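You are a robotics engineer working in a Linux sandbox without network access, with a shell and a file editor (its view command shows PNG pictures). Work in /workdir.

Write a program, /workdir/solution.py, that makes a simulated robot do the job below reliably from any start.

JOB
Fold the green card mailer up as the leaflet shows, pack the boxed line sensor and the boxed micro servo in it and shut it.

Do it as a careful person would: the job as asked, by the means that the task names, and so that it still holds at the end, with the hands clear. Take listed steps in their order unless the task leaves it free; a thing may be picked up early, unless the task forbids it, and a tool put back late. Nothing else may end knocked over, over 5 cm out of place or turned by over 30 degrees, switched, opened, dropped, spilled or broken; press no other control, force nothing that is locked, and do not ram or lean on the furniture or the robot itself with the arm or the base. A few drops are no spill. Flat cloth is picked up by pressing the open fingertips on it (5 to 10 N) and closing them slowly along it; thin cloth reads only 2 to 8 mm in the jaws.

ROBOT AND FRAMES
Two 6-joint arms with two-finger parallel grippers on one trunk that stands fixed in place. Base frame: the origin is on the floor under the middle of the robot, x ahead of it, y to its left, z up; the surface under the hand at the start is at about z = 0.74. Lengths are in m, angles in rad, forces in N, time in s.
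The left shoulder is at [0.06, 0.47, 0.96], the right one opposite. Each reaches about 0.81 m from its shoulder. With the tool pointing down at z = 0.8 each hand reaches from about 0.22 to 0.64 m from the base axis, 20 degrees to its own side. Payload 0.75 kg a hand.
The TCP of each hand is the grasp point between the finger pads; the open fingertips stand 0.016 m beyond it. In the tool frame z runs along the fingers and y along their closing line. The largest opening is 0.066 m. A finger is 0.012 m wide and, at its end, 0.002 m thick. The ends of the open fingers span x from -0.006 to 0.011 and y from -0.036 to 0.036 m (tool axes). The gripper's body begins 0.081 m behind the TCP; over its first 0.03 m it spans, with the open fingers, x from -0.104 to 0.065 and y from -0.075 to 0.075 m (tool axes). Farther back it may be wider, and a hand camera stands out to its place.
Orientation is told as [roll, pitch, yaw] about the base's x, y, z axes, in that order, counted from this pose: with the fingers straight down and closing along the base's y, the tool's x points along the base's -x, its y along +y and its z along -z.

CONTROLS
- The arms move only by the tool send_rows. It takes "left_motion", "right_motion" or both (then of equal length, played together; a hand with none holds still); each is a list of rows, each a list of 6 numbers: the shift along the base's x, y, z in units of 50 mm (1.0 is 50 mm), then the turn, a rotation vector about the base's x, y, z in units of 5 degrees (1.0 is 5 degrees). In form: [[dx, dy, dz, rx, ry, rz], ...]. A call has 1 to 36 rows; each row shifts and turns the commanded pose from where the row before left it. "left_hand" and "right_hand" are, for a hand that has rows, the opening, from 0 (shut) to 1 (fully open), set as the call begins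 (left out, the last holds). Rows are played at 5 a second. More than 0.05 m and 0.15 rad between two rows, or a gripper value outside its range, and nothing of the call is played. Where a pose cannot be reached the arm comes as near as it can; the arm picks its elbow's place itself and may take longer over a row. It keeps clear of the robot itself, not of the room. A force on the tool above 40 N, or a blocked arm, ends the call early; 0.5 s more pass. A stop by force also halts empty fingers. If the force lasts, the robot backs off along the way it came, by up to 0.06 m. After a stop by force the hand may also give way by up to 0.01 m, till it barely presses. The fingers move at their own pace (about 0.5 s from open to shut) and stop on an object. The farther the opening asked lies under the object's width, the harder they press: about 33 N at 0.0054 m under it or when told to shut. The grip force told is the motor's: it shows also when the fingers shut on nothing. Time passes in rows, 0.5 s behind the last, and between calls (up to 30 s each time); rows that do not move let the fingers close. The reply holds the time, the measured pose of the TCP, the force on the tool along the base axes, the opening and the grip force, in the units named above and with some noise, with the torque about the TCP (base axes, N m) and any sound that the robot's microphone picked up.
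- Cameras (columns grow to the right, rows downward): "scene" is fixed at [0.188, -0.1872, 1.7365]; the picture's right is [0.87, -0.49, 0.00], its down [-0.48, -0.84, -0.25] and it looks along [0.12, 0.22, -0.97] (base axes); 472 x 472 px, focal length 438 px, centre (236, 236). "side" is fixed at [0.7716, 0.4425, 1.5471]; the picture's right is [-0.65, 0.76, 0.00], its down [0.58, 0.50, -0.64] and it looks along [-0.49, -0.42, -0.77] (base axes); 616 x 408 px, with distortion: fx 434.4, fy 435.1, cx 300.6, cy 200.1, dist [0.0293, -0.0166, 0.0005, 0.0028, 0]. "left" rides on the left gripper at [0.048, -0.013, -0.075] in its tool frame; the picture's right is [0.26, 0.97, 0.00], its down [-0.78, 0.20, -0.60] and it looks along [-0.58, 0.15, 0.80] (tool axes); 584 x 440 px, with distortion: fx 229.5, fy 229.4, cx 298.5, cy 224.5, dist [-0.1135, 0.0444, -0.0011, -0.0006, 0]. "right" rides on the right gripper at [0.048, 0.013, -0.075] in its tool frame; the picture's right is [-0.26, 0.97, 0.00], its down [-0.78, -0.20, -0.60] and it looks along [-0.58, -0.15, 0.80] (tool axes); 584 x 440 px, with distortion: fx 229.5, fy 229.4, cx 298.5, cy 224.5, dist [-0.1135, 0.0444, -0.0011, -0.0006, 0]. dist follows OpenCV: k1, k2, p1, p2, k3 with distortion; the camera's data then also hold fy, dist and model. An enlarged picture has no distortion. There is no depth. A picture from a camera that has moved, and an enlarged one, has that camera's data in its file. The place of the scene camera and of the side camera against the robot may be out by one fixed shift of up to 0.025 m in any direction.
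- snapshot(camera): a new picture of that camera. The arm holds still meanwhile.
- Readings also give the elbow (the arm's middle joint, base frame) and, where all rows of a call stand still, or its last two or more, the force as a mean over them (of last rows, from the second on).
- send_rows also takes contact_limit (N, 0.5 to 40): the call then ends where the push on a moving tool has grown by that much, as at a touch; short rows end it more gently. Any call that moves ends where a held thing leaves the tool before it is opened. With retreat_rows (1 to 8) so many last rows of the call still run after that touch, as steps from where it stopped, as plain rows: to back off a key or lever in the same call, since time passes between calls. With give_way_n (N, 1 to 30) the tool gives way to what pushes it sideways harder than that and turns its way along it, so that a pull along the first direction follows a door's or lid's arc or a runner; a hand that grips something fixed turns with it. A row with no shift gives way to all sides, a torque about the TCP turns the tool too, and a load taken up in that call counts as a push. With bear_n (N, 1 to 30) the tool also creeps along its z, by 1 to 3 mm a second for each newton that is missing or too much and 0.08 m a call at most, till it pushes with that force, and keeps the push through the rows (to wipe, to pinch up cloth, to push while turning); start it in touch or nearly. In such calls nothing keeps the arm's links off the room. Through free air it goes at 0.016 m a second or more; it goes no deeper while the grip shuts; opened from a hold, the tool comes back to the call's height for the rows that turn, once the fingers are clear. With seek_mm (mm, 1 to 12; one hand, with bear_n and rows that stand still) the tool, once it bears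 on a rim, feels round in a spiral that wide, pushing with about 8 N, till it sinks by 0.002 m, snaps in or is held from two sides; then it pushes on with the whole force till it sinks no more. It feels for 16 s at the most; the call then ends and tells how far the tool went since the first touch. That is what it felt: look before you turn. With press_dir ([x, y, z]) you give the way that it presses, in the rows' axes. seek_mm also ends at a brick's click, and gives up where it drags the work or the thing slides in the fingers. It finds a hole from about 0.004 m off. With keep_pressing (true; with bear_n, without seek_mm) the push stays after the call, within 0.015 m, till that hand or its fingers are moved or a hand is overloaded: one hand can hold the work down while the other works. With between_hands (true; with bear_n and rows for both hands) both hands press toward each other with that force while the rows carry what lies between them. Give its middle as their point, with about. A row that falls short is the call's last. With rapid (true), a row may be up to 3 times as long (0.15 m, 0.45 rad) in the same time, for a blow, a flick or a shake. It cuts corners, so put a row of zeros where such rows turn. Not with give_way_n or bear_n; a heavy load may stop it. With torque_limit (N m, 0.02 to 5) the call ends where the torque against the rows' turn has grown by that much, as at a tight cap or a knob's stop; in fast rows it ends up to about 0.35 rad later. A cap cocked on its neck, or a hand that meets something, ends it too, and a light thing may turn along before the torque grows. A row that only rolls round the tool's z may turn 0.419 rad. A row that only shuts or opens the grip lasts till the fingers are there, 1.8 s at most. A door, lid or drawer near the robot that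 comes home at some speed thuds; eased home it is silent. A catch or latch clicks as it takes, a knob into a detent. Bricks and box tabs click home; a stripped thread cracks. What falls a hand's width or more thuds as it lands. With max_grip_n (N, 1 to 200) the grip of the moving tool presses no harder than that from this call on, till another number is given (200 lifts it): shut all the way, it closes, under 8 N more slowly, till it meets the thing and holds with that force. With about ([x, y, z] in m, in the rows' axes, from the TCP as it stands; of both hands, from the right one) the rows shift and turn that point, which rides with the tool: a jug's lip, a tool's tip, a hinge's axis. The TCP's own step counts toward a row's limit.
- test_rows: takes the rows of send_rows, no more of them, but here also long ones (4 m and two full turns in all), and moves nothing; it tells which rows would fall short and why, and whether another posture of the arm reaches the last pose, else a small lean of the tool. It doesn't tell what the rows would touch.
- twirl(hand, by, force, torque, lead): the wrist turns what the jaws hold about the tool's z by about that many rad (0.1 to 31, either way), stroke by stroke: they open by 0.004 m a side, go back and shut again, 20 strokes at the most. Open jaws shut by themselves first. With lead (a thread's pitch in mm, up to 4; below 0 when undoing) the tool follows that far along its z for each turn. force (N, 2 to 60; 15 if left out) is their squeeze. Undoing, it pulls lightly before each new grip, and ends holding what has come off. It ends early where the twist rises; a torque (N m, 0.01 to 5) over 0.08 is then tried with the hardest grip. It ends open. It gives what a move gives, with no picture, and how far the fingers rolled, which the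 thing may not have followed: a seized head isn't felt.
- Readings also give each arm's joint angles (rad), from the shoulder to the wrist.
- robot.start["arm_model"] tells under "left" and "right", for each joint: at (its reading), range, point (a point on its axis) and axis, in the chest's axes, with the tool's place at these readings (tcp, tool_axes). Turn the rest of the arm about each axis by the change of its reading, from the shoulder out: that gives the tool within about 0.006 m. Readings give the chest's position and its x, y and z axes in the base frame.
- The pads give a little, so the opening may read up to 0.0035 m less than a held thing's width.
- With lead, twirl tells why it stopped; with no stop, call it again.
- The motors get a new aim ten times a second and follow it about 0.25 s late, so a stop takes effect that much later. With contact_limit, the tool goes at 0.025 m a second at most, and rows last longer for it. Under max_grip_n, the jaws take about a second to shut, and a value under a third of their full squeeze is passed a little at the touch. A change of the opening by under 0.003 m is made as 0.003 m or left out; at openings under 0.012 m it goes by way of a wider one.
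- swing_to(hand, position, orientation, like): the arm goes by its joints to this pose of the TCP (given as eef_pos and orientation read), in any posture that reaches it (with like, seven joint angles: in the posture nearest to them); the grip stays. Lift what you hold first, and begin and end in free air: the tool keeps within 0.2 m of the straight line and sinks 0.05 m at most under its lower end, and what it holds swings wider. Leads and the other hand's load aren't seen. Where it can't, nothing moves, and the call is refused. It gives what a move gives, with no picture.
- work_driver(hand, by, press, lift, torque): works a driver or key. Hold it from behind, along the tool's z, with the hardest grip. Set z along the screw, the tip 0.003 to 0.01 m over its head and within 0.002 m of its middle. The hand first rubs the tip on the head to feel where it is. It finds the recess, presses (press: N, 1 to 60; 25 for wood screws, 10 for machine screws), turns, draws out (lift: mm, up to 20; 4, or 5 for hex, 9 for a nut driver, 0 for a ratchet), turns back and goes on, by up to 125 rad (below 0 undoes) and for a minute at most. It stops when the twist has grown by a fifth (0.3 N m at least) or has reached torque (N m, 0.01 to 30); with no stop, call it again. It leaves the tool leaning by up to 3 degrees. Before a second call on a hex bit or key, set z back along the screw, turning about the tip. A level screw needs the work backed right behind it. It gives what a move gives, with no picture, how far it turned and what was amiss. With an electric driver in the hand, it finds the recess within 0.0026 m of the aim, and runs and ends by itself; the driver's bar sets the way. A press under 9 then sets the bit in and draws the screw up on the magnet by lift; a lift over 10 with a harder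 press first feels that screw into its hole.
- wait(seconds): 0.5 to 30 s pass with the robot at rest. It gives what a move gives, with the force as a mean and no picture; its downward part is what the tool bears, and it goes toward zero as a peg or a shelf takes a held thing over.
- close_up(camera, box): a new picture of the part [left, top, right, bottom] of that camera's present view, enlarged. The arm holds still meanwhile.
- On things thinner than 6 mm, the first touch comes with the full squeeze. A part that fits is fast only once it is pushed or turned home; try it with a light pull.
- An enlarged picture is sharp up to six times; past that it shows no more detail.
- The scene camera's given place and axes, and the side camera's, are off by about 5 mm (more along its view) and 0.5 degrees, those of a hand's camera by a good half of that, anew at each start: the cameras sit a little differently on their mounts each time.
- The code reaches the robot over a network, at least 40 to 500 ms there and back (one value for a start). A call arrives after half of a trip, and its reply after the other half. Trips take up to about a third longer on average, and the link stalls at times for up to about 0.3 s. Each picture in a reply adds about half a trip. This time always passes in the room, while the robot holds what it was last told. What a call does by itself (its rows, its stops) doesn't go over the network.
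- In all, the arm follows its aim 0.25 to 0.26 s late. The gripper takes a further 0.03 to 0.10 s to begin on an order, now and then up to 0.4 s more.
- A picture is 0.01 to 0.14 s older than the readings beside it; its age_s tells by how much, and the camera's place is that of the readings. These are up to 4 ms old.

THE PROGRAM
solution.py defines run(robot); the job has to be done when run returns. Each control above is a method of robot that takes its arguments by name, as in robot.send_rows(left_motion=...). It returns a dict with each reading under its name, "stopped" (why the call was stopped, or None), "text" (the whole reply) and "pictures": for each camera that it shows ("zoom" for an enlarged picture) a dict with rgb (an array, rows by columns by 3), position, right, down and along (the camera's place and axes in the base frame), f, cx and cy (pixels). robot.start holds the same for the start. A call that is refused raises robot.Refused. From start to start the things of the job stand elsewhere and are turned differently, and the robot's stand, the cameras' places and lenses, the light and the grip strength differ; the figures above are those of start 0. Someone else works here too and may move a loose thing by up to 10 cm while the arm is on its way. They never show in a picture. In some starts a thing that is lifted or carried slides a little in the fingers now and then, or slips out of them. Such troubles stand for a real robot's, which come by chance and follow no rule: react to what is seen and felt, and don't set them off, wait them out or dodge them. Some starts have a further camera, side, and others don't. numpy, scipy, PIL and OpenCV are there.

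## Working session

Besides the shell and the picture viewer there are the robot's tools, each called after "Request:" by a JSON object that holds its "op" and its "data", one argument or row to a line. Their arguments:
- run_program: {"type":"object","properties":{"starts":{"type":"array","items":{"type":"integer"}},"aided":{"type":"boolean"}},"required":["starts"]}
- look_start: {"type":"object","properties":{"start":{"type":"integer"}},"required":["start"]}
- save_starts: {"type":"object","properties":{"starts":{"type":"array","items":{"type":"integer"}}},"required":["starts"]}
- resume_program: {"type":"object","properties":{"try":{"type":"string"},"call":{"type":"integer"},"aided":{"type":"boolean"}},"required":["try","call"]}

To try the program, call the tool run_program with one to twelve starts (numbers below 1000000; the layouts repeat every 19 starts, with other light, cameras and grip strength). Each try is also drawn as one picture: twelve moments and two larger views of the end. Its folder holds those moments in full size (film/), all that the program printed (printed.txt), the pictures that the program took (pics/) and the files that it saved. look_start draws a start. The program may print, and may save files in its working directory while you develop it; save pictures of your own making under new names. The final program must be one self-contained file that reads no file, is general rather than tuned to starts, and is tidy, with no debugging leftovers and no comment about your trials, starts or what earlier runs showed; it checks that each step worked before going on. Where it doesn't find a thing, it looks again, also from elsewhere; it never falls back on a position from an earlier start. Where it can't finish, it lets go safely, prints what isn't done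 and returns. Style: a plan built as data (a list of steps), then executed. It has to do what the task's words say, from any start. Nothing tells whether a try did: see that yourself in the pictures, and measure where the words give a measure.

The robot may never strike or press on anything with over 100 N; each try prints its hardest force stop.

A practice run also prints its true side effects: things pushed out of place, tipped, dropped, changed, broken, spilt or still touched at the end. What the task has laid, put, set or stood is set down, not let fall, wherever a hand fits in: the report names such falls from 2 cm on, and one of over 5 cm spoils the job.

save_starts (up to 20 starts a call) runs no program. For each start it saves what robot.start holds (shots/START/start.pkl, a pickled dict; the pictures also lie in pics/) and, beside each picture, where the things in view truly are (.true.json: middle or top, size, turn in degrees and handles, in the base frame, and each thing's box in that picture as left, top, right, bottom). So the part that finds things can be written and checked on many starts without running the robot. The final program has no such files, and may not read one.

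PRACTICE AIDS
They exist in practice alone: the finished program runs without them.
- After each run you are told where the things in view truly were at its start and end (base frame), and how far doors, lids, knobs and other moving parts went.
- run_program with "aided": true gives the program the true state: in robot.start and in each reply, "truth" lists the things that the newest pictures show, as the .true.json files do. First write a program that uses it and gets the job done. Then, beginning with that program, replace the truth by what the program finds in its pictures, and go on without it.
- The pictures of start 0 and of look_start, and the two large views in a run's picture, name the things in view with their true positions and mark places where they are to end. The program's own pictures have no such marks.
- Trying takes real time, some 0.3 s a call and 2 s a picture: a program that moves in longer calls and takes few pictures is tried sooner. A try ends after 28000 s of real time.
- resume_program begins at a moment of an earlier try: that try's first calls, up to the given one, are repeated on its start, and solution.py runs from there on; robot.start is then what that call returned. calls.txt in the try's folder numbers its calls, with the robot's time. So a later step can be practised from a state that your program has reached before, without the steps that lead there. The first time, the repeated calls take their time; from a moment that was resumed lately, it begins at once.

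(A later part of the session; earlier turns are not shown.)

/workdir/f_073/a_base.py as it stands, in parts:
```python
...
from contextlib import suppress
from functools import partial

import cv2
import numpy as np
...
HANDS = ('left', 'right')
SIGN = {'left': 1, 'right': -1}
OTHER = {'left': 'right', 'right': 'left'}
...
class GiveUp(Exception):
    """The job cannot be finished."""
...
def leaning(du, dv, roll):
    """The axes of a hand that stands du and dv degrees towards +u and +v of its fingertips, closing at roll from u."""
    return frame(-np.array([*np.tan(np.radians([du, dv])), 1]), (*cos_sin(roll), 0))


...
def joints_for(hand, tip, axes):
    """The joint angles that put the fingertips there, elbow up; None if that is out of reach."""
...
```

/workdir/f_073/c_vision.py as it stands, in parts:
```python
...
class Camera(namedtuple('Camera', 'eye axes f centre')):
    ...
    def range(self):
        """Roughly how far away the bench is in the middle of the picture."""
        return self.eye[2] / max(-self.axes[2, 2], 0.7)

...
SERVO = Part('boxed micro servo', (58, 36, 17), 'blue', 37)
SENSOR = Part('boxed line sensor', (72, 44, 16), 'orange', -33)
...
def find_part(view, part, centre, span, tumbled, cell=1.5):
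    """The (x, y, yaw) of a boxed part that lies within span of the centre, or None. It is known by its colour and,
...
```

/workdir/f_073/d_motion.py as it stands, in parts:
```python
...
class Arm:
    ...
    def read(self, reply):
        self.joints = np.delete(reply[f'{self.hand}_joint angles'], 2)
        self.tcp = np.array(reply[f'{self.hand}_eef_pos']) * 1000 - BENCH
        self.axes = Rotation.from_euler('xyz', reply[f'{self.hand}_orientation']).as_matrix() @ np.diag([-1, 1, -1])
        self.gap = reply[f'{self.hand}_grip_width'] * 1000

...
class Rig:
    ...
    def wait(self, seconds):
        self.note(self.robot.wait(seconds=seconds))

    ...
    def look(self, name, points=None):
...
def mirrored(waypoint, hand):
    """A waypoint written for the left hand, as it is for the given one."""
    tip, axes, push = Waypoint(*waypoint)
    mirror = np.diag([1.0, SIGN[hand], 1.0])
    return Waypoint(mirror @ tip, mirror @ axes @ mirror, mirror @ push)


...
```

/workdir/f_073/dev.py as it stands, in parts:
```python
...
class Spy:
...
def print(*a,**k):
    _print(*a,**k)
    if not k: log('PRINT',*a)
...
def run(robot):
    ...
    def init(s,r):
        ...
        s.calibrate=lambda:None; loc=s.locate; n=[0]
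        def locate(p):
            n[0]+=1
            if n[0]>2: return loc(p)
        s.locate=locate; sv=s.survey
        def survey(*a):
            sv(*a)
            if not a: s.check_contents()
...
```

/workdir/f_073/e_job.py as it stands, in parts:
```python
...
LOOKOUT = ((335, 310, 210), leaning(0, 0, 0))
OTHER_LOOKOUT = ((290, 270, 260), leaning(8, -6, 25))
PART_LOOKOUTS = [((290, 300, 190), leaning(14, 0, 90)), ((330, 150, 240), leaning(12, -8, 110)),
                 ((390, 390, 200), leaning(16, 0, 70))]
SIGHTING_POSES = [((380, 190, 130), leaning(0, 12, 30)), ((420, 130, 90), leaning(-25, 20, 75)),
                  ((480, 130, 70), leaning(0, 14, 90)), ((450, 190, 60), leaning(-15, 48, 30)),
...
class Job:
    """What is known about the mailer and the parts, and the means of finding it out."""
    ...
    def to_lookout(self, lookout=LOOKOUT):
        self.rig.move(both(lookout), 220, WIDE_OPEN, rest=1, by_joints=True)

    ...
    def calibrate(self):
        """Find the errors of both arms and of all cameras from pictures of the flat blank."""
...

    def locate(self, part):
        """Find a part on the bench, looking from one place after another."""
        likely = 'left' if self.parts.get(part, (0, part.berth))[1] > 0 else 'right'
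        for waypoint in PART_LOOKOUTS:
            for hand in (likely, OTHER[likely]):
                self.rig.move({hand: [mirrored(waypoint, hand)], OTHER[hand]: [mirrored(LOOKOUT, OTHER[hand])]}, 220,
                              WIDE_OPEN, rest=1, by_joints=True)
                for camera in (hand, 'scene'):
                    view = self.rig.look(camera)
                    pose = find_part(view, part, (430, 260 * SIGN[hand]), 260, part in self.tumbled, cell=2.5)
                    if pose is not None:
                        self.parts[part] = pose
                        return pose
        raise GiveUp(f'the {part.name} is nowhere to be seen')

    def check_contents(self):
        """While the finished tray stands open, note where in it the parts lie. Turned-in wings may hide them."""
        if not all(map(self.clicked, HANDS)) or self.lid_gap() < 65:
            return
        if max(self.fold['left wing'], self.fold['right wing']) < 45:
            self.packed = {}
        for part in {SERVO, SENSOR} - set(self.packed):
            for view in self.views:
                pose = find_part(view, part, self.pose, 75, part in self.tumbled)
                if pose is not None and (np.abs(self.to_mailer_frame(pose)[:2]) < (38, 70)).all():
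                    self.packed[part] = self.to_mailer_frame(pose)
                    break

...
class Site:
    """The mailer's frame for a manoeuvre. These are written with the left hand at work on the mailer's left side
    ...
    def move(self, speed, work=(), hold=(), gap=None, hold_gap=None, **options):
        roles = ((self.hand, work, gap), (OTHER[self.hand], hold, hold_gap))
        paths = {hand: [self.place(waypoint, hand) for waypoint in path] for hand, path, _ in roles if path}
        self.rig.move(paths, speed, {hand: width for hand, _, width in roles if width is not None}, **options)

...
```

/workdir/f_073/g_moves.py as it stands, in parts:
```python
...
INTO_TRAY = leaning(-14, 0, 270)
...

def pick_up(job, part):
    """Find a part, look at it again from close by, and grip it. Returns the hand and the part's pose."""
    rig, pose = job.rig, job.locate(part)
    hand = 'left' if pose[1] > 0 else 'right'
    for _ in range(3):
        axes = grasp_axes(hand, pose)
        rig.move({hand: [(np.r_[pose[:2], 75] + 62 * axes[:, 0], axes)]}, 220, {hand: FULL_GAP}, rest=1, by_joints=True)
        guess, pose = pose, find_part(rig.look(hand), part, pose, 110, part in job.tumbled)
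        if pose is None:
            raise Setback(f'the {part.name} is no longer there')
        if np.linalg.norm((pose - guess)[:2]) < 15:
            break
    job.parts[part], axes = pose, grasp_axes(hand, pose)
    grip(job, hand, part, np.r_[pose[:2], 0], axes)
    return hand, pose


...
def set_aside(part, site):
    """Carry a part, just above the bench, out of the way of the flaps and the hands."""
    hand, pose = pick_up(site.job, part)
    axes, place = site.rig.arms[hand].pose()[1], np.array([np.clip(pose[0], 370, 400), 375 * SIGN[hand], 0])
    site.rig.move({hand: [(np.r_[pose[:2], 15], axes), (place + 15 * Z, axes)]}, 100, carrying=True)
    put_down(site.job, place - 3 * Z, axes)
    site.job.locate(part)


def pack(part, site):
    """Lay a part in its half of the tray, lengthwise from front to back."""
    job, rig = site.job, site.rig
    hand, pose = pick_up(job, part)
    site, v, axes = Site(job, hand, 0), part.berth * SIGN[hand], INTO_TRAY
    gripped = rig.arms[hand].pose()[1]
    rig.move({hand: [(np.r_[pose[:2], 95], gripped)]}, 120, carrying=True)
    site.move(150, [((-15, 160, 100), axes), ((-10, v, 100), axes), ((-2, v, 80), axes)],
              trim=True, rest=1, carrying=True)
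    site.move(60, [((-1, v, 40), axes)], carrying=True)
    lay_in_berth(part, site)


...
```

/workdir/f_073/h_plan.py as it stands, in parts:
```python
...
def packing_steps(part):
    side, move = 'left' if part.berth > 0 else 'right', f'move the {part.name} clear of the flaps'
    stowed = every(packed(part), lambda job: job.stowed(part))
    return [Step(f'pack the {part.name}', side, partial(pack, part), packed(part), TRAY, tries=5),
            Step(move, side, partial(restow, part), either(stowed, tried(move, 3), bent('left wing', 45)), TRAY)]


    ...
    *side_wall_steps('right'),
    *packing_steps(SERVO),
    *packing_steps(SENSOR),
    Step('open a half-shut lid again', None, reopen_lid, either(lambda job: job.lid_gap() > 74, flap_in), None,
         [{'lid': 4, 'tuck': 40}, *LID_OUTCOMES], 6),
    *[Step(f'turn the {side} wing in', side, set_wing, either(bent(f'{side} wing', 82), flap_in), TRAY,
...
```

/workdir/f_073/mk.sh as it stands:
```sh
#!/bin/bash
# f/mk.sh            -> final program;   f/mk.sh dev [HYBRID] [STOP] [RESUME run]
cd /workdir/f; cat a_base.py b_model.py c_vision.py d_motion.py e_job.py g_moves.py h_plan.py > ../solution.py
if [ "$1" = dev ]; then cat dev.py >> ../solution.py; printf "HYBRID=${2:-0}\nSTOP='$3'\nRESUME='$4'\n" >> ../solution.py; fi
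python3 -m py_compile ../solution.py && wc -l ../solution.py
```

View /tmp/m147.png

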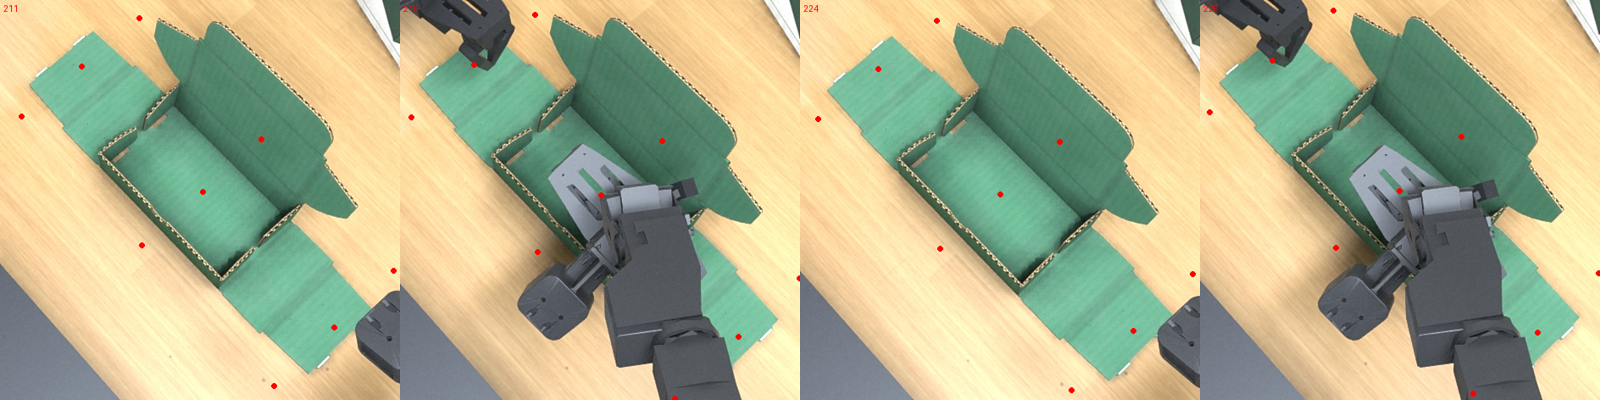

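```bash
cd /workdir; cp solution.py solution_074.py; cat > solution.py <<'E'
import numpy as np
def run(robot):
    def show(r):
        print(r['time_s'], *[(h, np.round(r[h+'_eef_pos'],4).tolist(), r[h+'_wrist_force']) for h in ('left','right')], r.get('stopped'))
    show(robot.start)
    for _ in range(8):
        show(robot.wait(seconds=0.5))
E
```

```text
(no output)
```

Request:
{"op": "resume_program", "data": {
  "try": "074_start147",
  "call": 219
}}

```text
start 147: the program ran to its end; ended at 479 s after 8 calls; force stops 0; side effects: post box is still touched; post box left inner is still touched; picture: runs/075_start147/film.png
truly, at the start (base frame, m): green card mailer middle [0.285, 0.021, 0.741], turned -91.0 degrees; boxed line sensor middle [0.362, -0.32, 0.748], turned -74.0 degrees; green card mailer inside top [0.289, 0.021, 0.743], turned -91.0 degrees; boxed micro servo middle [0.339, 0.281, 0.748], turned -103.0 degrees; green card mailer right outer wall middle [0.282, -0.102, 0.741], turned to -0.0 degrees (shut 90.0, open 0.0); green card mailer right wall top middle [0.281, -0.135, 0.741], turned to 0.0 degrees (shut 90.0, open 0.0); green card mailer left wall top middle [0.288, 0.177, 0.741], turned to 0.0 degrees (shut 90.0, open 0.0); green card mailer right inner wall middle [0.28, -0.167, 0.741], turned to 0.0 degrees (shut 90.0, open 0.0); green card mailer left outer wall middle [0.287, 0.144, 0.741], turned to -0.0 degrees (shut 90.0, open 0.0); green card mailer left inner wall middle [0.289, 0.209, 0.741], turned to 0.0 degrees (shut 90.0, open 0.0); green card mailer right front ear middle [0.2, -0.091, 0.741], turned to -0.0 degrees (shut 90.0, open 0.0); green card mailer left back ear middle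 [0.369, 0.133, 0.741], turned to 0.0 degrees (shut 90.0, open 0.0); green card mailer right back ear middle [0.364, -0.094, 0.741], turned to 0.0 degrees (shut 90.0, open 0.0); green card mailer left front ear middle [0.205, 0.137, 0.741], turned to -0.0 degrees (shut 90.0, open 0.0); green card mailer front wall middle [0.201, 0.023, 0.741], turned to 0.0 degrees (shut 90.0, open 0.0); green card mailer left lid wing middle [0.453, 0.121, 0.741], turned to 0.0 degrees (shut 90.0, open 0.0)
truly, at the end (base frame, m): green card mailer middle [0.387, 0.0, 0.741], turned -89.0 degrees; boxed line sensor middle [0.362, -0.32, 0.748], turned -74.0 degrees; green card mailer inside top [0.391, 0.0, 0.743], turned -89.0 degrees; boxed micro servo middle [0.363, 0.376, 0.748], turned -104.0 degrees; green card mailer left inner wall middle [0.385, 0.188, 0.742], turned to 0.1 degrees (shut 90.0, open 0.0); green card mailer left wall top middle [0.385, 0.156, 0.742], turned to 0.4 degrees (shut 90.0, open 0.0); green card mailer right front ear middle [0.356, -0.089, 0.771], turned to 92.3 degrees (shut 90.0, open 0.0); green card mailer right back ear middle [0.421, -0.088, 0.771], turned to 92.7 degrees (shut 90.0, open 0.0); green card mailer front wall middle [0.331, 0.0, 0.771], turned to 86.3 degrees (shut 90.0, open 0.0); green card mailer left outer wall middle [0.386, 0.123, 0.742], turned to 0.3 degrees (shut 90.0, open 0.0); green card mailer back wall middle [0.444, 0.001, 0.771], turned to 85.3 degrees (shut 90.0, open 0.0); green card mailer right outer wall middle [0.389, -0.123, 0.742], turned to 0.4 degrees (shut 90.0, open 0.0); green card mailer left front ear middle [0.354, 0.089, 0.771], turned to 92.4 degrees (shut 90.0, open 0.0); green card mailer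 left back ear middle [0.419, 0.09, 0.771], turned to 91.7 degrees (shut 90.0, open 0.0); green card mailer right wall top middle [0.389, -0.155, 0.742], turned to -0.7 degrees (shut 90.0, open 0.0); green card mailer lid middle [0.45, 0.001, 0.853], turned to 0.3 degrees (shut 90.0, open 0.0)
truly, parts that move: green card mailer right outer wall turns from 90 (shut) to 0 (open) degrees: -0 at the start, -0.4 to 2.6 on the way, 0.4 at the end; green card mailer right wall top turns from 90 (shut) to 0 (open) degrees: 0 at the start, -1.1 to 0.8 on the way, -0.7 at the end; green card mailer left wall top turns from 90 (shut) to 0 (open) degrees: 0 at the start, -0.2 to 0.7 on the way, 0.4 at the end; green card mailer right inner wall turns from 90 (shut) to 0 (open) degrees: 0 at the start, 0 to 1.3 on the way, 0.6 at the end; green card mailer left outer wall turns from 90 (shut) to 0 (open) degrees: -0 at the start, -0.1 to 3 on the way, 0.3 at the end; green card mailer left inner wall turns from 90 (shut) to 0 (open) degrees: 0 at the start, 0 to 0.2 on the way, 0.1 at the end; green card mailer right front ear turns from 90 (shut) to 0 (open) degrees: -0 at the start, -60.7 to 154.8 on the way, 92.3 at the end; green card mailer left back ear turns from 90 (shut) to 0 (open) degrees: 0 at the start, -65.4 to 154.1 on the way, 91.7 at the end
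468.8 ('left', [0.3821, 0.1947, 0.764], [-4.6, 16.3, 15.4]) ('right', [0.3881, -0.0416, 0.7565], [2.4, 0.3, 18.4]) None
470.2 ('left', [0.3816, 0.1932, 0.7638], [-3.2, 15.5, 13.8]) ('right', [0.3881, -0.0416, 0.7565], [4.0, -1.3, 21.2]) None
471.4 ('left', [0.3817, 0.1921, 0.7639], [-2.3, 13.6, 13.3]) ('right', [0.388, -0.0416, 0.7565], [3.8, -1.7, 20.3]) None
472.7 ('left', [0.3813, 0.1909, 0.764], [-2.2, 12.7, 10.0]) ('right', [0.388, -0.0415, 0.7565], [3.2, -1.3, 21.1]) None
473.9 ('left', [0.3813, 0.1907, 0.7639], [-1.9, 12.9, 9.8]) ('right', [0.388, -0.0416, 0.7565], [2.9, -3.0, 20.7]) None
475.2 ('left', [0.3813, 0.1907, 0.7639], [-2.6, 14.8, 12.6]) ('right', [0.388, -0.0416, 0.7565], [3.6, -2.1, 20.3]) None
476.4 ('left', [0.3813, 0.1907, 0.7639], [-2.8, 14.3, 13.8]) ('right', [0.388, -0.0416, 0.7565], [2.9, -2.3, 20.4]) None
477.6 ('left', [0.3813, 0.1906, 0.7639], [-3.0, 15.1, 13.2]) ('right', [0.388, -0.0416, 0.7565], [4.6, -1.4, 20.0]) None
478.9 ('left', [0.3813, 0.1906, 0.7638], [-3.4, 14.6, 13.9]) ('right', [0.3879, -0.0416, 0.7565], [2.8, -2.4, 21.6]) None
```

```bash
cd /workdir; cat > solution.py <<'E'
def run(robot):
    print(robot.start['text'][:1500])
    print(robot.wait(seconds=0.5)['text'][:700])
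E
```

```text
(no output)
```

Request:
{"op": "resume_program", "data": {
  "try": "074_start147",
  "call": 220
}}

```text
start 147: the program ran to its end; ended at 471 s after 1 calls; force stops 1, the hardest at 40 N; side effects: none; picture: runs/076_start147/film.png
truly, at the start (base frame, m): green card mailer middle [0.285, 0.021, 0.741], turned -91.0 degrees; boxed line sensor middle [0.362, -0.32, 0.748], turned -74.0 degrees; green card mailer inside top [0.289, 0.021, 0.743], turned -91.0 degrees; boxed micro servo middle [0.339, 0.281, 0.748], turned -103.0 degrees; green card mailer right outer wall middle [0.282, -0.102, 0.741], turned to -0.0 degrees (shut 90.0, open 0.0); green card mailer right wall top middle [0.281, -0.135, 0.741], turned to 0.0 degrees (shut 90.0, open 0.0); green card mailer left wall top middle [0.288, 0.177, 0.741], turned to 0.0 degrees (shut 90.0, open 0.0); green card mailer right inner wall middle [0.28, -0.167, 0.741], turned to 0.0 degrees (shut 90.0, open 0.0); green card mailer left outer wall middle [0.287, 0.144, 0.741], turned to -0.0 degrees (shut 90.0, open 0.0); green card mailer left inner wall middle [0.289, 0.209, 0.741], turned to 0.0 degrees (shut 90.0, open 0.0); green card mailer right front ear middle [0.2, -0.091, 0.741], turned to -0.0 degrees (shut 90.0, open 0.0); green card mailer left back ear middle [0.369, 0.133, 0.741], turned to 0.0 degrees (shut 90.0, open 0.0); green card mailer right back ear middle [0.364, -0.094, 0.741], turned to 0.0 degrees (shut 90.0, open 0.0); green card mailer left front ear middle [0.205, 0.137, 0.741], turned to -0.0 degrees (shut 90.0, open 0.0); green card mailer front wall middle [0.201, 0.023, 0.741], turned to 0.0 degrees (shut 90.0, open 0.0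); green card mailer left lid wing middle [0.453, 0.121, 0.741], turned to 0.0 degrees (shut 90.0, open 0.0)
truly, at the end (base frame, m): green card mailer middle [0.387, -0.002, 0.741], turned -89.0 degrees; boxed line sensor middle [0.362, -0.32, 0.748], turned -74.0 degrees; green card mailer inside top [0.391, -0.002, 0.743], turned -89.0 degrees; boxed micro servo middle [0.363, 0.376, 0.748], turned -104.0 degrees; green card mailer left inner wall middle [0.384, 0.186, 0.742], turned to -0.2 degrees (shut 90.0, open 0.0); green card mailer left wall top middle [0.385, 0.154, 0.742], turned to 0.1 degrees (shut 90.0, open 0.0); green card mailer front wall middle [0.331, -0.003, 0.771], turned to 86.3 degrees (shut 90.0, open 0.0); green card mailer right front ear middle [0.356, -0.092, 0.771], turned to 92.2 degrees (shut 90.0, open 0.0); green card mailer right back ear middle [0.421, -0.09, 0.771], turned to 92.6 degrees (shut 90.0, open 0.0); green card mailer left outer wall middle [0.385, 0.121, 0.742], turned to 0.5 degrees (shut 90.0, open 0.0); green card mailer back wall middle [0.444, -0.001, 0.771], turned to 85.3 degrees (shut 90.0, open 0.0); green card mailer right outer wall middle [0.389, -0.125, 0.742], turned to 0.5 degrees (shut 90.0, open 0.0); green card mailer left front ear middle [0.354, 0.086, 0.771], turned to 92.4 degrees (shut 90.0, open 0.0); green card mailer left back ear middle [0.418, 0.088, 0.771], turned to 91.6 degrees (shut 90.0, open 0.0); green card mailer lid middle [0.45, -0.001, 0.853], turned to 0.3 degrees (shut 90.0, open 0.0); green card mailer right wall top middle [0.39, -0.158, 0.742], turned to -0.6 degrees (shut 90.0, open 0.0)
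truly, parts that move: green card mailer right outer wall turns from 90 (shut) to 0 (open) degrees: -0 at the start, -0 to 0.5 on the way, 0.5 at the end; green card mailer right wall top turns from 90 (shut) to 0 (open) degrees: 0 at the start, -0.7 to 0 on the way, -0.6 at the end; green card mailer left wall top turns from 90 (shut) to 0 (open) degrees: 0 at the start, 0 to 0.4 on the way, 0.1 at the end; green card mailer right inner wall turns from 90 (shut) to 0 (open) degrees: 0 at the start, 0 to 0 on the way, 0 at the end; green card mailer left outer wall turns from 90 (shut) to 0 (open) degrees: -0 at the start, -0 to 0.5 on the way, 0.5 at the end; green card mailer left inner wall turns from 90 (shut) to 0 (open) degrees: 0 at the start, -0.2 to 0.1 on the way, -0.2 at the end; green card mailer right front ear turns from 90 (shut) to 0 (open) degrees: -0 at the start, -0 to 92.3 on the way, 92.2 at the end; green card mailer left back ear turns from 90 (shut) to 0 (open) degrees: 0 at the start, 0 to 91.7 on the way, 91.6 at the end
time_s: 470.0
left_eef_pos: [0.3786, 0.1891, 0.7644]
left_orientation: [0.239, -0.005, 3.07]
left_wrist_force: [-1.9, 0.8, 0.2]
left_wrist_torque: [0.01, -0.03, 0.0]
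left_grip_width: 0.0658
left_gripper_force: 0.0
left_joint angles: [0.627, 0.538, 0.0, 1.902, 0.365, 0.609, -2.876]
left_elbow: [0.226, 0.35, 1.187]
right_eef_pos: [0.3869, -0.0399, 0.7585]
right_orientation: [-0.287, 0.213, 3.1]
right_wrist_force: [-1.5, 0.4, 0.0]
right_wrist_torque: [0.04, -0.01, 0.02]
right_grip_width: 0.0
right_gripper_force: 0.1
right_joint angles: [0.923, 0.733, 0.0, 1.557, -0.014, 0.497, -2.197]
right_elbow: [0.2079, -0.2749, 1.1429]
left joints allow a turn about the tool's z of: [0.175, -5.934]
chest position: [0.0, -0.0001, 0.9601]
chest axes: [[1.0, 0.0, 0.0], [0.0, 1.0, 0.0], [0.0, 0.0, 1.0]]
stops so far: 1, the hardest at 40 N
stopped in row 2 (right hand): the force on the tool passed its limit at 40 N (the readings are from after the stop); the commanded pose is now the measured one
time_s: 471.3
left_eef_pos: [0.3792, 0.1883, 0.7643]
left_orientation: [0.244, 0.0, 3.075]
left_wrist_force: [0.7, -0.2, -0.5]
left_mean force: [0.95, -1.07, -0.16]
left_wrist_torque: [-0.01, 0.06, -0.02]
left_grip_width: 0.0658
left_gripper_force: 0.0
left_joint angles: [0.627, 0.538, 0.0, 1.902, 0.368, 0.602, -2.876]
left_elbow: [0.226, 0.35, 1.187]
right_eef_pos: [0.387, -0.0401, 0.7584]
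right_orientation: [-0.287, 0.213, 3.1]
right_wrist_force: [-0.2, -0.9, 0.3]
right_mean force: [-0.08, -0.43, 0.76]
right_wrist_torque: [0.09, -0.02, 0.03]
right_grip_width: 0.0
right_gripper_force: 0.0
right_joint angles: [0.923, 0.733, 0.0, 1.557, -0.014, 0.497, -2.197]
right_elbow: [0.2079, -0.2749, 1.
```

```bash
cd /workdir; cp solution_074.py solution.py; wc -l solution.py
```

```text
1819 solution.py
```

```bash
cd /workdir; python3 - <<'E'
def rep(fn,a,b):
    s=open(fn).read(); assert s.count(a)==1,(fn,a,s.count(a)); open(fn,'w').write(s.replace(a,b))
rep('f/a_base.py',"from functools import partial\n","from functools import partial\nfrom itertools import product\n")
rep('f/e_job.py',"""PART_LOOKOUTS = [((290, 300, 190), leaning(14, 0, 90)), ((330, 150, 240), leaning(12, -8, 110)),
                 ((390, 390, 200), leaning(16, 0, 70))]
""","""PART_LOOKOUTS = [((290, 300, 190), leaning(14, 0, 90)), ((400, 400, 190), leaning(0, 0, 0)),
                 ((390, 390, 200), leaning(16, 0, 70)), ((330, 150, 240), leaning(12, -8, 110))]
""")
s=open('f/e_job.py').read()
a=s.index("    def locate(self, part):"); b=s.index("    def check_contents")
s=s[:a]+'''    def locate(self, part, attempt=0):
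        """Find a part on the bench, looking from one place after another; each attempt begins at a new one.
        The scene camera, which shows the least detail, is asked last."""
        likely = 'left' if self.parts.get(part, (0, part.berth))[1] > 0 else 'right'
        first = attempt % len(PART_LOOKOUTS)
        lookouts = PART_LOOKOUTS[first:] + PART_LOOKOUTS[:first]
        for from_afar, hand, waypoint in product((False, True), (likely, OTHER[likely]), lookouts):
            self.rig.move({hand: [mirrored(waypoint, hand)], OTHER[hand]: [mirrored(LOOKOUT, OTHER[hand])]}, 220,
                          WIDE_OPEN, rest=1, by_joints=True)
            view = self.rig.look('scene' if from_afar else hand)
            pose = find_part(view, part, (430, 260 * SIGN[hand]), 260, part in self.tumbled, cell=2.5)
            if pose is not None and joints_for(hand, np.r_[pose[:2], 0], INTO_TRAY) is not None:
                self.parts[part] = pose
                return pose
        raise GiveUp(f'the {part.name} is nowhere to be seen')

'''+s[b:]
open('f/e_job.py','w').write(s)
rep('f/g_moves.py',"def pick_up(job, part):","def pick_up(job, part, attempt):")
rep('f/g_moves.py',"rig, pose = job.rig, job.locate(part)","rig, pose = job.rig, job.locate(part, attempt)")
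rep('f/g_moves.py',"hand, pose = pick_up(site.job, part)","hand, pose = pick_up(site.job, part, site.attempt)")
rep('f/g_moves.py',"    site.job.locate(part)\n","    site.job.locate(part, site.attempt)\n")
rep('f/g_moves.py',"hand, pose = pick_up(job, part)","hand, pose = pick_up(job, part, site.attempt)")
rep('f/h_plan.py',"""    *packing_steps(SERVO),
    *packing_steps(SENSOR),
""","""    *packing_steps(SENSOR),
    *packing_steps(SERVO),
""")
rep('f/dev.py',"        def locate(p):\n            n[0]+=1\n            if n[0]>2: return loc(p)","        def locate(p,*a):\n            n[0]+=1\n            if n[0]>2: return loc(p,*a)")
E
f/mk.sh; cp solution.py /tmp/final_candidate.py
python3 - <<'E'
import sys; sys.path.insert(0,'/workdir')
import solution as S, numpy as np
for y in (100,200,300,400,480):
    print(y,[max(x for x in range(300,760,5) if S.joints_for(h,np.array([x,y*S.SIGN[h],0.]),S.INTO_TRAY) is not None) for h in S.HANDS])
print([np.round(S.joints_for('left',*S.mirrored(w,'left')[:2]),2) for w in S.PART_LOOKOUTS])
E
cat >> solution.py <<'E'


def run(robot):
    job = Job(robot)
    job.calibrate()
    for part in (SENSOR, SERVO):
        job.locate(part)
    job.survey()
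    for round_ in range(2):
        for i, waypoint in enumerate(PART_LOOKOUTS):
            out = []
            for hand in HANDS:
                job.rig.move({hand: [mirrored(waypoint, hand)], OTHER[hand]: [mirrored(LOOKOUT, OTHER[hand])]}, 220,
                             WIDE_OPEN, rest=1, by_joints=True)
                view = job.rig.look(hand)
                for part in (SENSOR, SERVO):
                    ps = [find_part(view, part, (430, 260 * SIGN[hand]), 260, t, cell=2.5) for t in (False, True)]
                    if ps[1] is not None or (part is SENSOR) == (hand == 'right'):
                        out.append(f"{hand[0]}:{part.colour}:" + ('' if ps[0] is not None else 'T') + ('-' if ps[1] is None else str(np.round(ps[1][:2]).astype(int).tolist())))
            print(round_, i, *out)
        if round_ == 0:
            set_aside(SENSOR, Site(job, 'left', 1))
            job.to_lookout()
E
```

```text
1821 ../solution.py
100 [595, 595]
200 [655, 655]
300 [695, 695]
400 [715, 715]
480 [720, 720]
[array([ 0.54, -0.  ,  1.99,  0.13,  1.36,  0.5 ]), array([ 0.21,  0.03,  1.92, -0.  ,  1.19, -1.36]), array([ 0.2 ,  0.2 ,  1.7 ,  0.06,  1.52, -0.14]), array([0.83, 0.4 , 1.25, 0.06, 1.73, 1.17])]
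```

Request:
{"op": "run_program", "data": {
  "starts": [145,147,138,144],
  "aided": true
}}

```text
start 145: the program ran to its end; ended at 163 s after 95 calls; force stops 0; side effects: none; picture: runs/077_start145/film.png
truly, at the start (base frame, m): green card mailer middle [0.307, 0.132, 0.741], turned -58.0 degrees; boxed line sensor middle [0.408, -0.254, 0.748], turned -80.0 degrees; green card mailer inside top [0.31, 0.134, 0.743], turned -58.0 degrees; boxed micro servo middle [0.392, 0.397, 0.748], turned -97.0 degrees; green card mailer left lid wing middle [0.391, 0.308, 0.741], turned to 0.0 degrees (shut 90.0, open 0.0); green card mailer left back ear middle [0.315, 0.272, 0.741], turned to 0.0 degrees (shut 90.0, open 0.0); green card mailer right wall top middle [0.39, 0.0, 0.741], turned to 0.0 degrees (shut 90.0, open 0.0); green card mailer right front ear middle [0.298, -0.008, 0.741], turned to -0.0 degrees (shut 90.0, open 0.0); green card mailer right inner wall middle [0.407, -0.027, 0.741], turned to 0.0 degrees (shut 90.0, open 0.0); green card mailer left wall top middle [0.223, 0.263, 0.741], turned to 0.0 degrees (shut 90.0, open 0.0); green card mailer right outer wall middle [0.373, 0.028, 0.741], turned to -0.0 degrees (shut 90.0, open 0.0); green card mailer left outer wall middle [0.241, 0.235, 0.741], turned to -0.0 degrees (shut 90.0, open 0.0); green card mailer left inner wall middle [0.206, 0.29, 0.741], turned to 0.0 degrees (shut 90.0, open 0.0); green card mailer lid middle [0.446, 0.22, 0.741], turned to -0.0 degrees (shut 90.0, open 0.0); green card mailer back wall middle [0.377, 0.176, 0.741], turned to -0.0 degrees (shut 90.0, open 0.0); green card mailer right back ear middle [0.437, 0.08, 0.741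], turned to 0.0 degrees (shut 90.0, open 0.0)
truly, at the end (base frame, m): green card mailer middle [0.307, 0.132, 0.741], turned -58.0 degrees; boxed line sensor middle [0.397, -0.378, 0.748], turned -79.0 degrees; green card mailer inside top [0.31, 0.134, 0.743], turned -58.0 degrees; boxed micro servo middle [0.392, 0.397, 0.748], turned -97.0 degrees; green card mailer left back ear middle [0.315, 0.272, 0.741], turned to 0.0 degrees (shut 90.0, open 0.0); green card mailer left lid wing middle [0.391, 0.308, 0.741], turned to 0.0 degrees (shut 90.0, open 0.0); green card mailer left outer wall middle [0.241, 0.235, 0.741], turned to -0.0 degrees (shut 90.0, open 0.0); green card mailer left wall top middle [0.223, 0.263, 0.741], turned to 0.0 degrees (shut 90.0, open 0.0); green card mailer left inner wall middle [0.206, 0.29, 0.741], turned to 0.0 degrees (shut 90.0, open 0.0); green card mailer back wall middle [0.377, 0.176, 0.741], turned to -0.0 degrees (shut 90.0, open 0.0); green card mailer lid middle [0.446, 0.22, 0.741], turned to -0.0 degrees (shut 90.0, open 0.0); green card mailer right inner wall middle [0.407, -0.027, 0.741], turned to 0.0 degrees (shut 90.0, open 0.0); green card mailer tuck flap middle [0.512, 0.262, 0.741], turned to -0.0 degrees (shut 90.0, open 0.0); green card mailer right front ear middle [0.298, -0.008, 0.741], turned to -0.0 degrees (shut 90.0, open 0.0); green card mailer right wall top middle [0.39, 0.0, 0.741], turned to 0.0 degrees (shut 90.0, open 0.0); green card mailer left front ear middle [0.176, 0.183, 0.741], turned to -0.0 degrees (shut 90.0, open 0.0)
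truly, parts that move: green card mailer left lid wing turns from 90 (shut) to 0 (open) degrees: 0 at the start, 0 to 0 on the way, 0 at the end; green card mailer left back ear turns from 90 (shut) to 0 (open) degrees: 0 at the start, 0 to 0 on the way, 0 at the end; green card mailer right wall top turns from 90 (shut) to 0 (open) degrees: 0 at the start, 0 to 0 on the way, 0 at the end; green card mailer right front ear turns from 90 (shut) to 0 (open) degrees: -0 at the start, -0 to -0 on the way, -0 at the end; green card mailer right inner wall turns from 90 (shut) to 0 (open) degrees: 0 at the start, 0 to 0 on the way, 0 at the end; green card mailer left wall top turns from 90 (shut) to 0 (open) degrees: 0 at the start, 0 to 0 on the way, 0 at the end; green card mailer right outer wall turns from 90 (shut) to 0 (open) degrees: -0 at the start, -0 to -0 on the way, -0 at the end; green card mailer left outer wall turns from 90 (shut) to 0 (open) degrees: -0 at the start, -0 to -0 on the way, -0 at the end
0 0 l:blue:[394, 400] r:orange:[410, -255] r:blue:[698, -524]
0 1 l:blue:[394, 396] r:orange:T- r:blue:[674, -517]
0 2 l:blue:[395, 399] r:orange:T- r:blue:[675, -516]
0 3 l:orange:[184, 428] l:blue:[396, 398] r:orange:[412, -254] r:blue:[682, -548]
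1 0 l:blue:[394, 400] r:orange:[398, -378] r:blue:[698, -524]
1 1 l:blue:[394, 396] r:orange:[401, -378] r:blue:[674, -515]
1 2 l:blue:[393, 398] r:orange:[402, -380] r:blue:[677, -518]
1 3 l:orange:[179, 450] l:blue:[394, 396] r:orange:T- r:blue:[682, -544]

start 147: the program ran to its end; ended at 151 s after 89 calls; force stops 0; side effects: none; picture: runs/077_start147/film.png
truly, at the start (base frame, m): green card mailer middle [0.285, 0.021, 0.741], turned -91.0 degrees; boxed line sensor middle [0.362, -0.32, 0.748], turned -74.0 degrees; green card mailer inside top [0.289, 0.021, 0.743], turned -91.0 degrees; boxed micro servo middle [0.339, 0.281, 0.748], turned -103.0 degrees; green card mailer right outer wall middle [0.282, -0.102, 0.741], turned to -0.0 degrees (shut 90.0, open 0.0); green card mailer right wall top middle [0.281, -0.135, 0.741], turned to 0.0 degrees (shut 90.0, open 0.0); green card mailer left wall top middle [0.288, 0.177, 0.741], turned to 0.0 degrees (shut 90.0, open 0.0); green card mailer right inner wall middle [0.28, -0.167, 0.741], turned to 0.0 degrees (shut 90.0, open 0.0); green card mailer left outer wall middle [0.287, 0.144, 0.741], turned to -0.0 degrees (shut 90.0, open 0.0); green card mailer left inner wall middle [0.289, 0.209, 0.741], turned to 0.0 degrees (shut 90.0, open 0.0); green card mailer right front ear middle [0.2, -0.091, 0.741], turned to -0.0 degrees (shut 90.0, open 0.0); green card mailer left back ear middle [0.369, 0.133, 0.741], turned to 0.0 degrees (shut 90.0, open 0.0); green card mailer right back ear middle [0.364, -0.094, 0.741], turned to 0.0 degrees (shut 90.0, open 0.0); green card mailer left front ear middle [0.205, 0.137, 0.741], turned to -0.0 degrees (shut 90.0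, open 0.0); green card mailer front wall middle [0.201, 0.023, 0.741], turned to 0.0 degrees (shut 90.0, open 0.0); green card mailer left lid wing middle [0.453, 0.121, 0.741], turned to 0.0 degrees (shut 90.0, open 0.0)
truly, at the end (base frame, m): green card mailer middle [0.285, 0.021, 0.741], turned -91.0 degrees; boxed line sensor middle [0.366, -0.377, 0.748], turned -74.0 degrees; green card mailer inside top [0.289, 0.021, 0.743], turned -91.0 degrees; boxed micro servo middle [0.339, 0.281, 0.748], turned -103.0 degrees; green card mailer left inner wall middle [0.289, 0.209, 0.741], turned to 0.0 degrees (shut 90.0, open 0.0); green card mailer right wall top middle [0.281, -0.135, 0.741], turned to 0.0 degrees (shut 90.0, open 0.0); green card mailer right inner wall middle [0.28, -0.167, 0.741], turned to 0.0 degrees (shut 90.0, open 0.0); green card mailer right back ear middle [0.364, -0.094, 0.741], turned to 0.0 degrees (shut 90.0, open 0.0); green card mailer right outer wall middle [0.282, -0.102, 0.741], turned to -0.0 degrees (shut 90.0, open 0.0); green card mailer left wall top middle [0.288, 0.177, 0.741], turned to 0.0 degrees (shut 90.0, open 0.0); green card mailer left outer wall middle [0.287, 0.144, 0.741], turned to -0.0 degrees (shut 90.0, open 0.0); green card mailer right lid wing middle [0.448, -0.086, 0.741], turned to 0.0 degrees (shut 90.0, open 0.0); green card mailer left back ear middle [0.369, 0.133, 0.741], turned to 0.0 degrees (shut 90.0, open 0.0); green card mailer right front ear middle [0.2, -0.091, 0.741], turned to -0.0 degrees (shut 90.0, open 0.0); green card mailer back wall middle [0.368, 0.019, 0.741], turned to -0.0 degrees (shut 90.0, open 0.0); green card mailer left front ear middle [0.205, 0.137, 0.741],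 turned to -0.0 degrees (shut 90.0, open 0.0)
truly, parts that move: green card mailer right outer wall turns from 90 (shut) to 0 (open) degrees: -0 at the start, -0 to -0 on the way, -0 at the end; green card mailer right wall top turns from 90 (shut) to 0 (open) degrees: 0 at the start, 0 to 0 on the way, 0 at the end; green card mailer left wall top turns from 90 (shut) to 0 (open) degrees: 0 at the start, 0 to 0 on the way, 0 at the end; green card mailer right inner wall turns from 90 (shut) to 0 (open) degrees: 0 at the start, 0 to 0 on the way, 0 at the end; green card mailer left outer wall turns from 90 (shut) to 0 (open) degrees: -0 at the start, -0 to -0 on the way, -0 at the end; green card mailer left inner wall turns from 90 (shut) to 0 (open) degrees: 0 at the start, 0 to 0 on the way, 0 at the end; green card mailer right front ear turns from 90 (shut) to 0 (open) degrees: -0 at the start, -0 to -0 on the way, -0 at the end; green card mailer left back ear turns from 90 (shut) to 0 (open) degrees: 0 at the start, 0 to 0 on the way, 0 at the end
0 0 l:blue:[346, 281] r:orange:[368, -322]
0 1 l:blue:[343, 280] r:orange:[367, -320]
0 2 l:blue:[344, 280] r:orange:[371, -320]
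0 3 l:blue:[342, 282] r:orange:[366, -324]
1 0 l:blue:[346, 281] r:orange:[372, -380]
1 1 l:blue:[343, 280] r:orange:[370, -375]
1 2 l:blue:[344, 278] r:orange:[370, -377]
1 3 l:blue:[344, 284] r:orange:T-

start 138: the program ran to its end; ended at 134 s after 89 calls; force stops 0; side effects: none; picture: runs/077_start138/film.png
truly, at the start (base frame, m): green card mailer middle [0.344, 0.042, 0.741], turned -119.0 degrees; boxed line sensor middle [0.4, -0.221, 0.748], turned -89.0 degrees; green card mailer inside top [0.348, 0.04, 0.743], turned -119.0 degrees; boxed micro servo middle [0.437, 0.369, 0.748], turned -115.0 degrees; green card mailer left inner wall middle [0.437, 0.206, 0.741], turned to 0.0 degrees (shut 90.0, open 0.0); green card mailer left wall top middle [0.421, 0.178, 0.741], turned to 0.0 degrees (shut 90.0, open 0.0); green card mailer left outer wall middle [0.405, 0.149, 0.741], turned to -0.0 degrees (shut 90.0, open 0.0); green card mailer left front ear middle [0.329, 0.181, 0.741], turned to -0.0 degrees (shut 90.0, open 0.0); green card mailer left back ear middle [0.472, 0.101, 0.741], turned to 0.0 degrees (shut 90.0, open 0.0); green card mailer front wall middle [0.272, 0.083, 0.741], turned to 0.0 degrees (shut 90.0, open 0.0); green card mailer right outer wall middle [0.284, -0.065, 0.741], turned to -0.0 degrees (shut 90.0, open 0.0); green card mailer right wall top middle [0.268, -0.094, 0.741], turned to 0.0 degrees (shut 90.0, open 0.0); green card mailer left lid wing middle [0.54, 0.051, 0.741], turned to 0.0 degrees (shut 90.0, open 0.0); green card mailer right inner wall middle [0.252, -0.122, 0.741], turned to 0.0 degrees (shut 90.0, open 0.0); green card mailer back wall middle [0.417, 0.001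, 0.741], turned to -0.0 degrees (shut 90.0, open 0.0); green card mailer right front ear middle [0.217, -0.017, 0.741], turned to -0.0 degrees (shut 90.0, open 0.0)
truly, at the end (base frame, m): green card mailer middle [0.344, 0.042, 0.741], turned -119.0 degrees; boxed line sensor middle [0.399, -0.377, 0.748], turned -89.0 degrees; green card mailer inside top [0.348, 0.04, 0.743], turned -119.0 degrees; boxed micro servo middle [0.437, 0.369, 0.748], turned -115.0 degrees; green card mailer right back ear middle [0.36, -0.097, 0.741], turned to 0.0 degrees (shut 90.0, open 0.0); green card mailer left front ear middle [0.329, 0.181, 0.741], turned to -0.0 degrees (shut 90.0, open 0.0); green card mailer right wall top middle [0.268, -0.094, 0.741], turned to 0.0 degrees (shut 90.0, open 0.0); green card mailer right inner wall middle [0.252, -0.122, 0.741], turned to 0.0 degrees (shut 90.0, open 0.0); green card mailer right outer wall middle [0.284, -0.065, 0.741], turned to -0.0 degrees (shut 90.0, open 0.0); green card mailer left inner wall middle [0.437, 0.206, 0.741], turned to 0.0 degrees (shut 90.0, open 0.0); green card mailer right lid wing middle [0.438, -0.13, 0.741], turned to 0.0 degrees (shut 90.0, open 0.0); green card mailer left wall top middle [0.421, 0.178, 0.741], turned to 0.0 degrees (shut 90.0, open 0.0); green card mailer left outer wall middle [0.405, 0.149, 0.741], turned to -0.0 degrees (shut 90.0, open 0.0); green card mailer back wall middle [0.417, 0.001, 0.741], turned to -0.0 degrees (shut 90.0, open 0.0); green card mailer right front ear middle [0.217, -0.017, 0.741], turned to -0.0 degrees (shut 90.0, open 0.0); green card mailer lid middle [0.488, -0.039, 0.741], turned to -0.0 degrees (shut 90.0, open 0.0)
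truly, parts that move: green card mailer left inner wall turns from 90 (shut) to 0 (open) degrees: 0 at the start, 0 to 0 on the way, 0 at the end; green card mailer left wall top turns from 90 (shut) to 0 (open) degrees: 0 at the start, 0 to 0 on the way, 0 at the end; green card mailer left outer wall turns from 90 (shut) to 0 (open) degrees: -0 at the start, -0 to -0 on the way, -0 at the end; green card mailer left front ear turns from 90 (shut) to 0 (open) degrees: -0 at the start, -0 to -0 on the way, -0 at the end; green card mailer left back ear turns from 90 (shut) to 0 (open) degrees: 0 at the start, 0 to 0 on the way, 0 at the end; green card mailer front wall turns from 90 (shut) to 0 (open) degrees: 0 at the start, 0 to 0 on the way, 0 at the end; green card mailer right outer wall turns from 90 (shut) to 0 (open) degrees: -0 at the start, -0 to -0 on the way, -0 at the end; green card mailer right wall top turns from 90 (shut) to 0 (open) degrees: 0 at the start, 0 to 0 on the way, 0 at the end
0 0 l:blue:[445, 366] r:orange:[406, -222]
0 1 l:blue:[442, 366] r:orange:[402, -226]
0 2 l:blue:[444, 365] r:orange:T-
0 3 l:blue:[448, 372] r:orange:[404, -224]
1 0 l:blue:[445, 366] r:orange:[400, -381]
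1 1 l:blue:[442, 366] r:orange:[400, -378]
1 2 l:blue:[444, 366] r:orange:[400, -378]
1 3 l:blue:[448, 373] r:orange:T-

start 144: the program ran to its end; ended at 146 s after 89 calls; force stops 0; side effects: none; picture: runs/077_start144/film.png
truly, at the start (base frame, m): green card mailer middle [0.372, -0.067, 0.741], turned -79.0 degrees; boxed line sensor middle [0.516, -0.342, 0.748], turned -113.0 degrees; green card mailer inside top [0.376, -0.066, 0.743], turned -79.0 degrees; boxed micro servo middle [0.484, 0.325, 0.748], turned -67.0 degrees; green card mailer right outer wall middle [0.395, -0.188, 0.741], turned to -0.0 degrees (shut 90.0, open 0.0); green card mailer right wall top middle [0.402, -0.22, 0.741], turned to 0.0 degrees (shut 90.0, open 0.0); green card mailer right front ear middle [0.313, -0.194, 0.741], turned to -0.0 degrees (shut 90.0, open 0.0); green card mailer right inner wall middle [0.408, -0.252, 0.741], turned to 0.0 degrees (shut 90.0, open 0.0); green card mailer right back ear middle [0.474, -0.163, 0.741], turned to 0.0 degrees (shut 90.0, open 0.0); green card mailer left inner wall middle [0.337, 0.118, 0.741], turned to 0.0 degrees (shut 90.0, open 0.0); green card mailer left wall top middle [0.343, 0.086, 0.741], turned to 0.0 degrees (shut 90.0, open 0.0); green card mailer front wall middle [0.291, -0.082, 0.741], turned to 0.0 degrees (shut 90.0, open 0.0); green card mailer left outer wall middle [0.349, 0.054, 0.741], turned to -0.0 degrees (shut 90.0, open 0.0); green card mailer back wall middle [0.455, -0.051, 0.741], turned to -0.0 degrees (shut 90.0, open 0.0); green card mailer left front ear middle [0.27, 0.03, 0.741], turned to -0.0 degrees (shut 90.0, open 0.0); green card mailer left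 back ear middle [0.432, 0.06, 0.741], turned to 0.0 degrees (shut 90.0, open 0.0)
truly, at the end (base frame, m): green card mailer middle [0.372, -0.067, 0.741], turned -79.0 degrees; boxed line sensor middle [0.403, -0.372, 0.748], turned -114.0 degrees; green card mailer inside top [0.376, -0.066, 0.743], turned -79.0 degrees; boxed micro servo middle [0.484, 0.325, 0.748], turned -67.0 degrees; green card mailer right front ear middle [0.313, -0.194, 0.741], turned to -0.0 degrees (shut 90.0, open 0.0); green card mailer right outer wall middle [0.395, -0.188, 0.741], turned to -0.0 degrees (shut 90.0, open 0.0); green card mailer front wall middle [0.291, -0.082, 0.741], turned to 0.0 degrees (shut 90.0, open 0.0); green card mailer right wall top middle [0.402, -0.22, 0.741], turned to 0.0 degrees (shut 90.0, open 0.0); green card mailer right inner wall middle [0.408, -0.252, 0.741], turned to 0.0 degrees (shut 90.0, open 0.0); green card mailer right back ear middle [0.474, -0.163, 0.741], turned to 0.0 degrees (shut 90.0, open 0.0); green card mailer back wall middle [0.455, -0.051, 0.741], turned to -0.0 degrees (shut 90.0, open 0.0); green card mailer left inner wall middle [0.337, 0.118, 0.741], turned to 0.0 degrees (shut 90.0, open 0.0); green card mailer left front ear middle [0.27, 0.03, 0.741], turned to -0.0 degrees (shut 90.0, open 0.0); green card mailer left wall top middle [0.343, 0.086, 0.741], turned to 0.0 degrees (shut 90.0, open 0.0); green card mailer left outer wall middle [0.349, 0.054, 0.741], turned to -0.0 degrees (shut 90.0, open 0.0); green card mailer right lid wing middle [0.555, -0.138, 0.741], turned to 0.0 degrees (shut 90.0, open 0.0)
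truly, parts that move: green card mailer right outer wall turns from 90 (shut) to 0 (open) degrees: -0 at the start, -0 to -0 on the way, -0 at the end; green card mailer right wall top turns from 90 (shut) to 0 (open) degrees: 0 at the start, 0 to 0 on the way, 0 at the end; green card mailer right front ear turns from 90 (shut) to 0 (open) degrees: -0 at the start, -0 to -0 on the way, -0 at the end; green card mailer right inner wall turns from 90 (shut) to 0 (open) degrees: 0 at the start, 0 to 0 on the way, 0 at the end; green card mailer right back ear turns from 90 (shut) to 0 (open) degrees: 0 at the start, 0 to 0 on the way, 0 at the end; green card mailer left inner wall turns from 90 (shut) to 0 (open) degrees: 0 at the start, 0 to 0 on the way, 0 at the end; green card mailer left wall top turns from 90 (shut) to 0 (open) degrees: 0 at the start, 0 to 0 on the way, 0 at the end; green card mailer front wall turns from 90 (shut) to 0 (open) degrees: 0 at the start, 0 to 0 on the way, 0 at the end
0 0 l:blue:[494, 320] r:orange:[512, -346]
0 1 l:blue:[494, 315] r:orange:[514, -351]
0 2 l:blue:[492, 318] r:orange:[518, -348]
0 3 l:blue:[490, 324] r:orange:[512, -346]
1 0 l:blue:[494, 320] r:orange:[401, -381]
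1 1 l:blue:[494, 314] r:orange:[401, -378]
1 2 l:blue:[494, 318] r:orange:[402, -378]
1 3 l:blue:[491, 322] r:orange:[401, -376]
```

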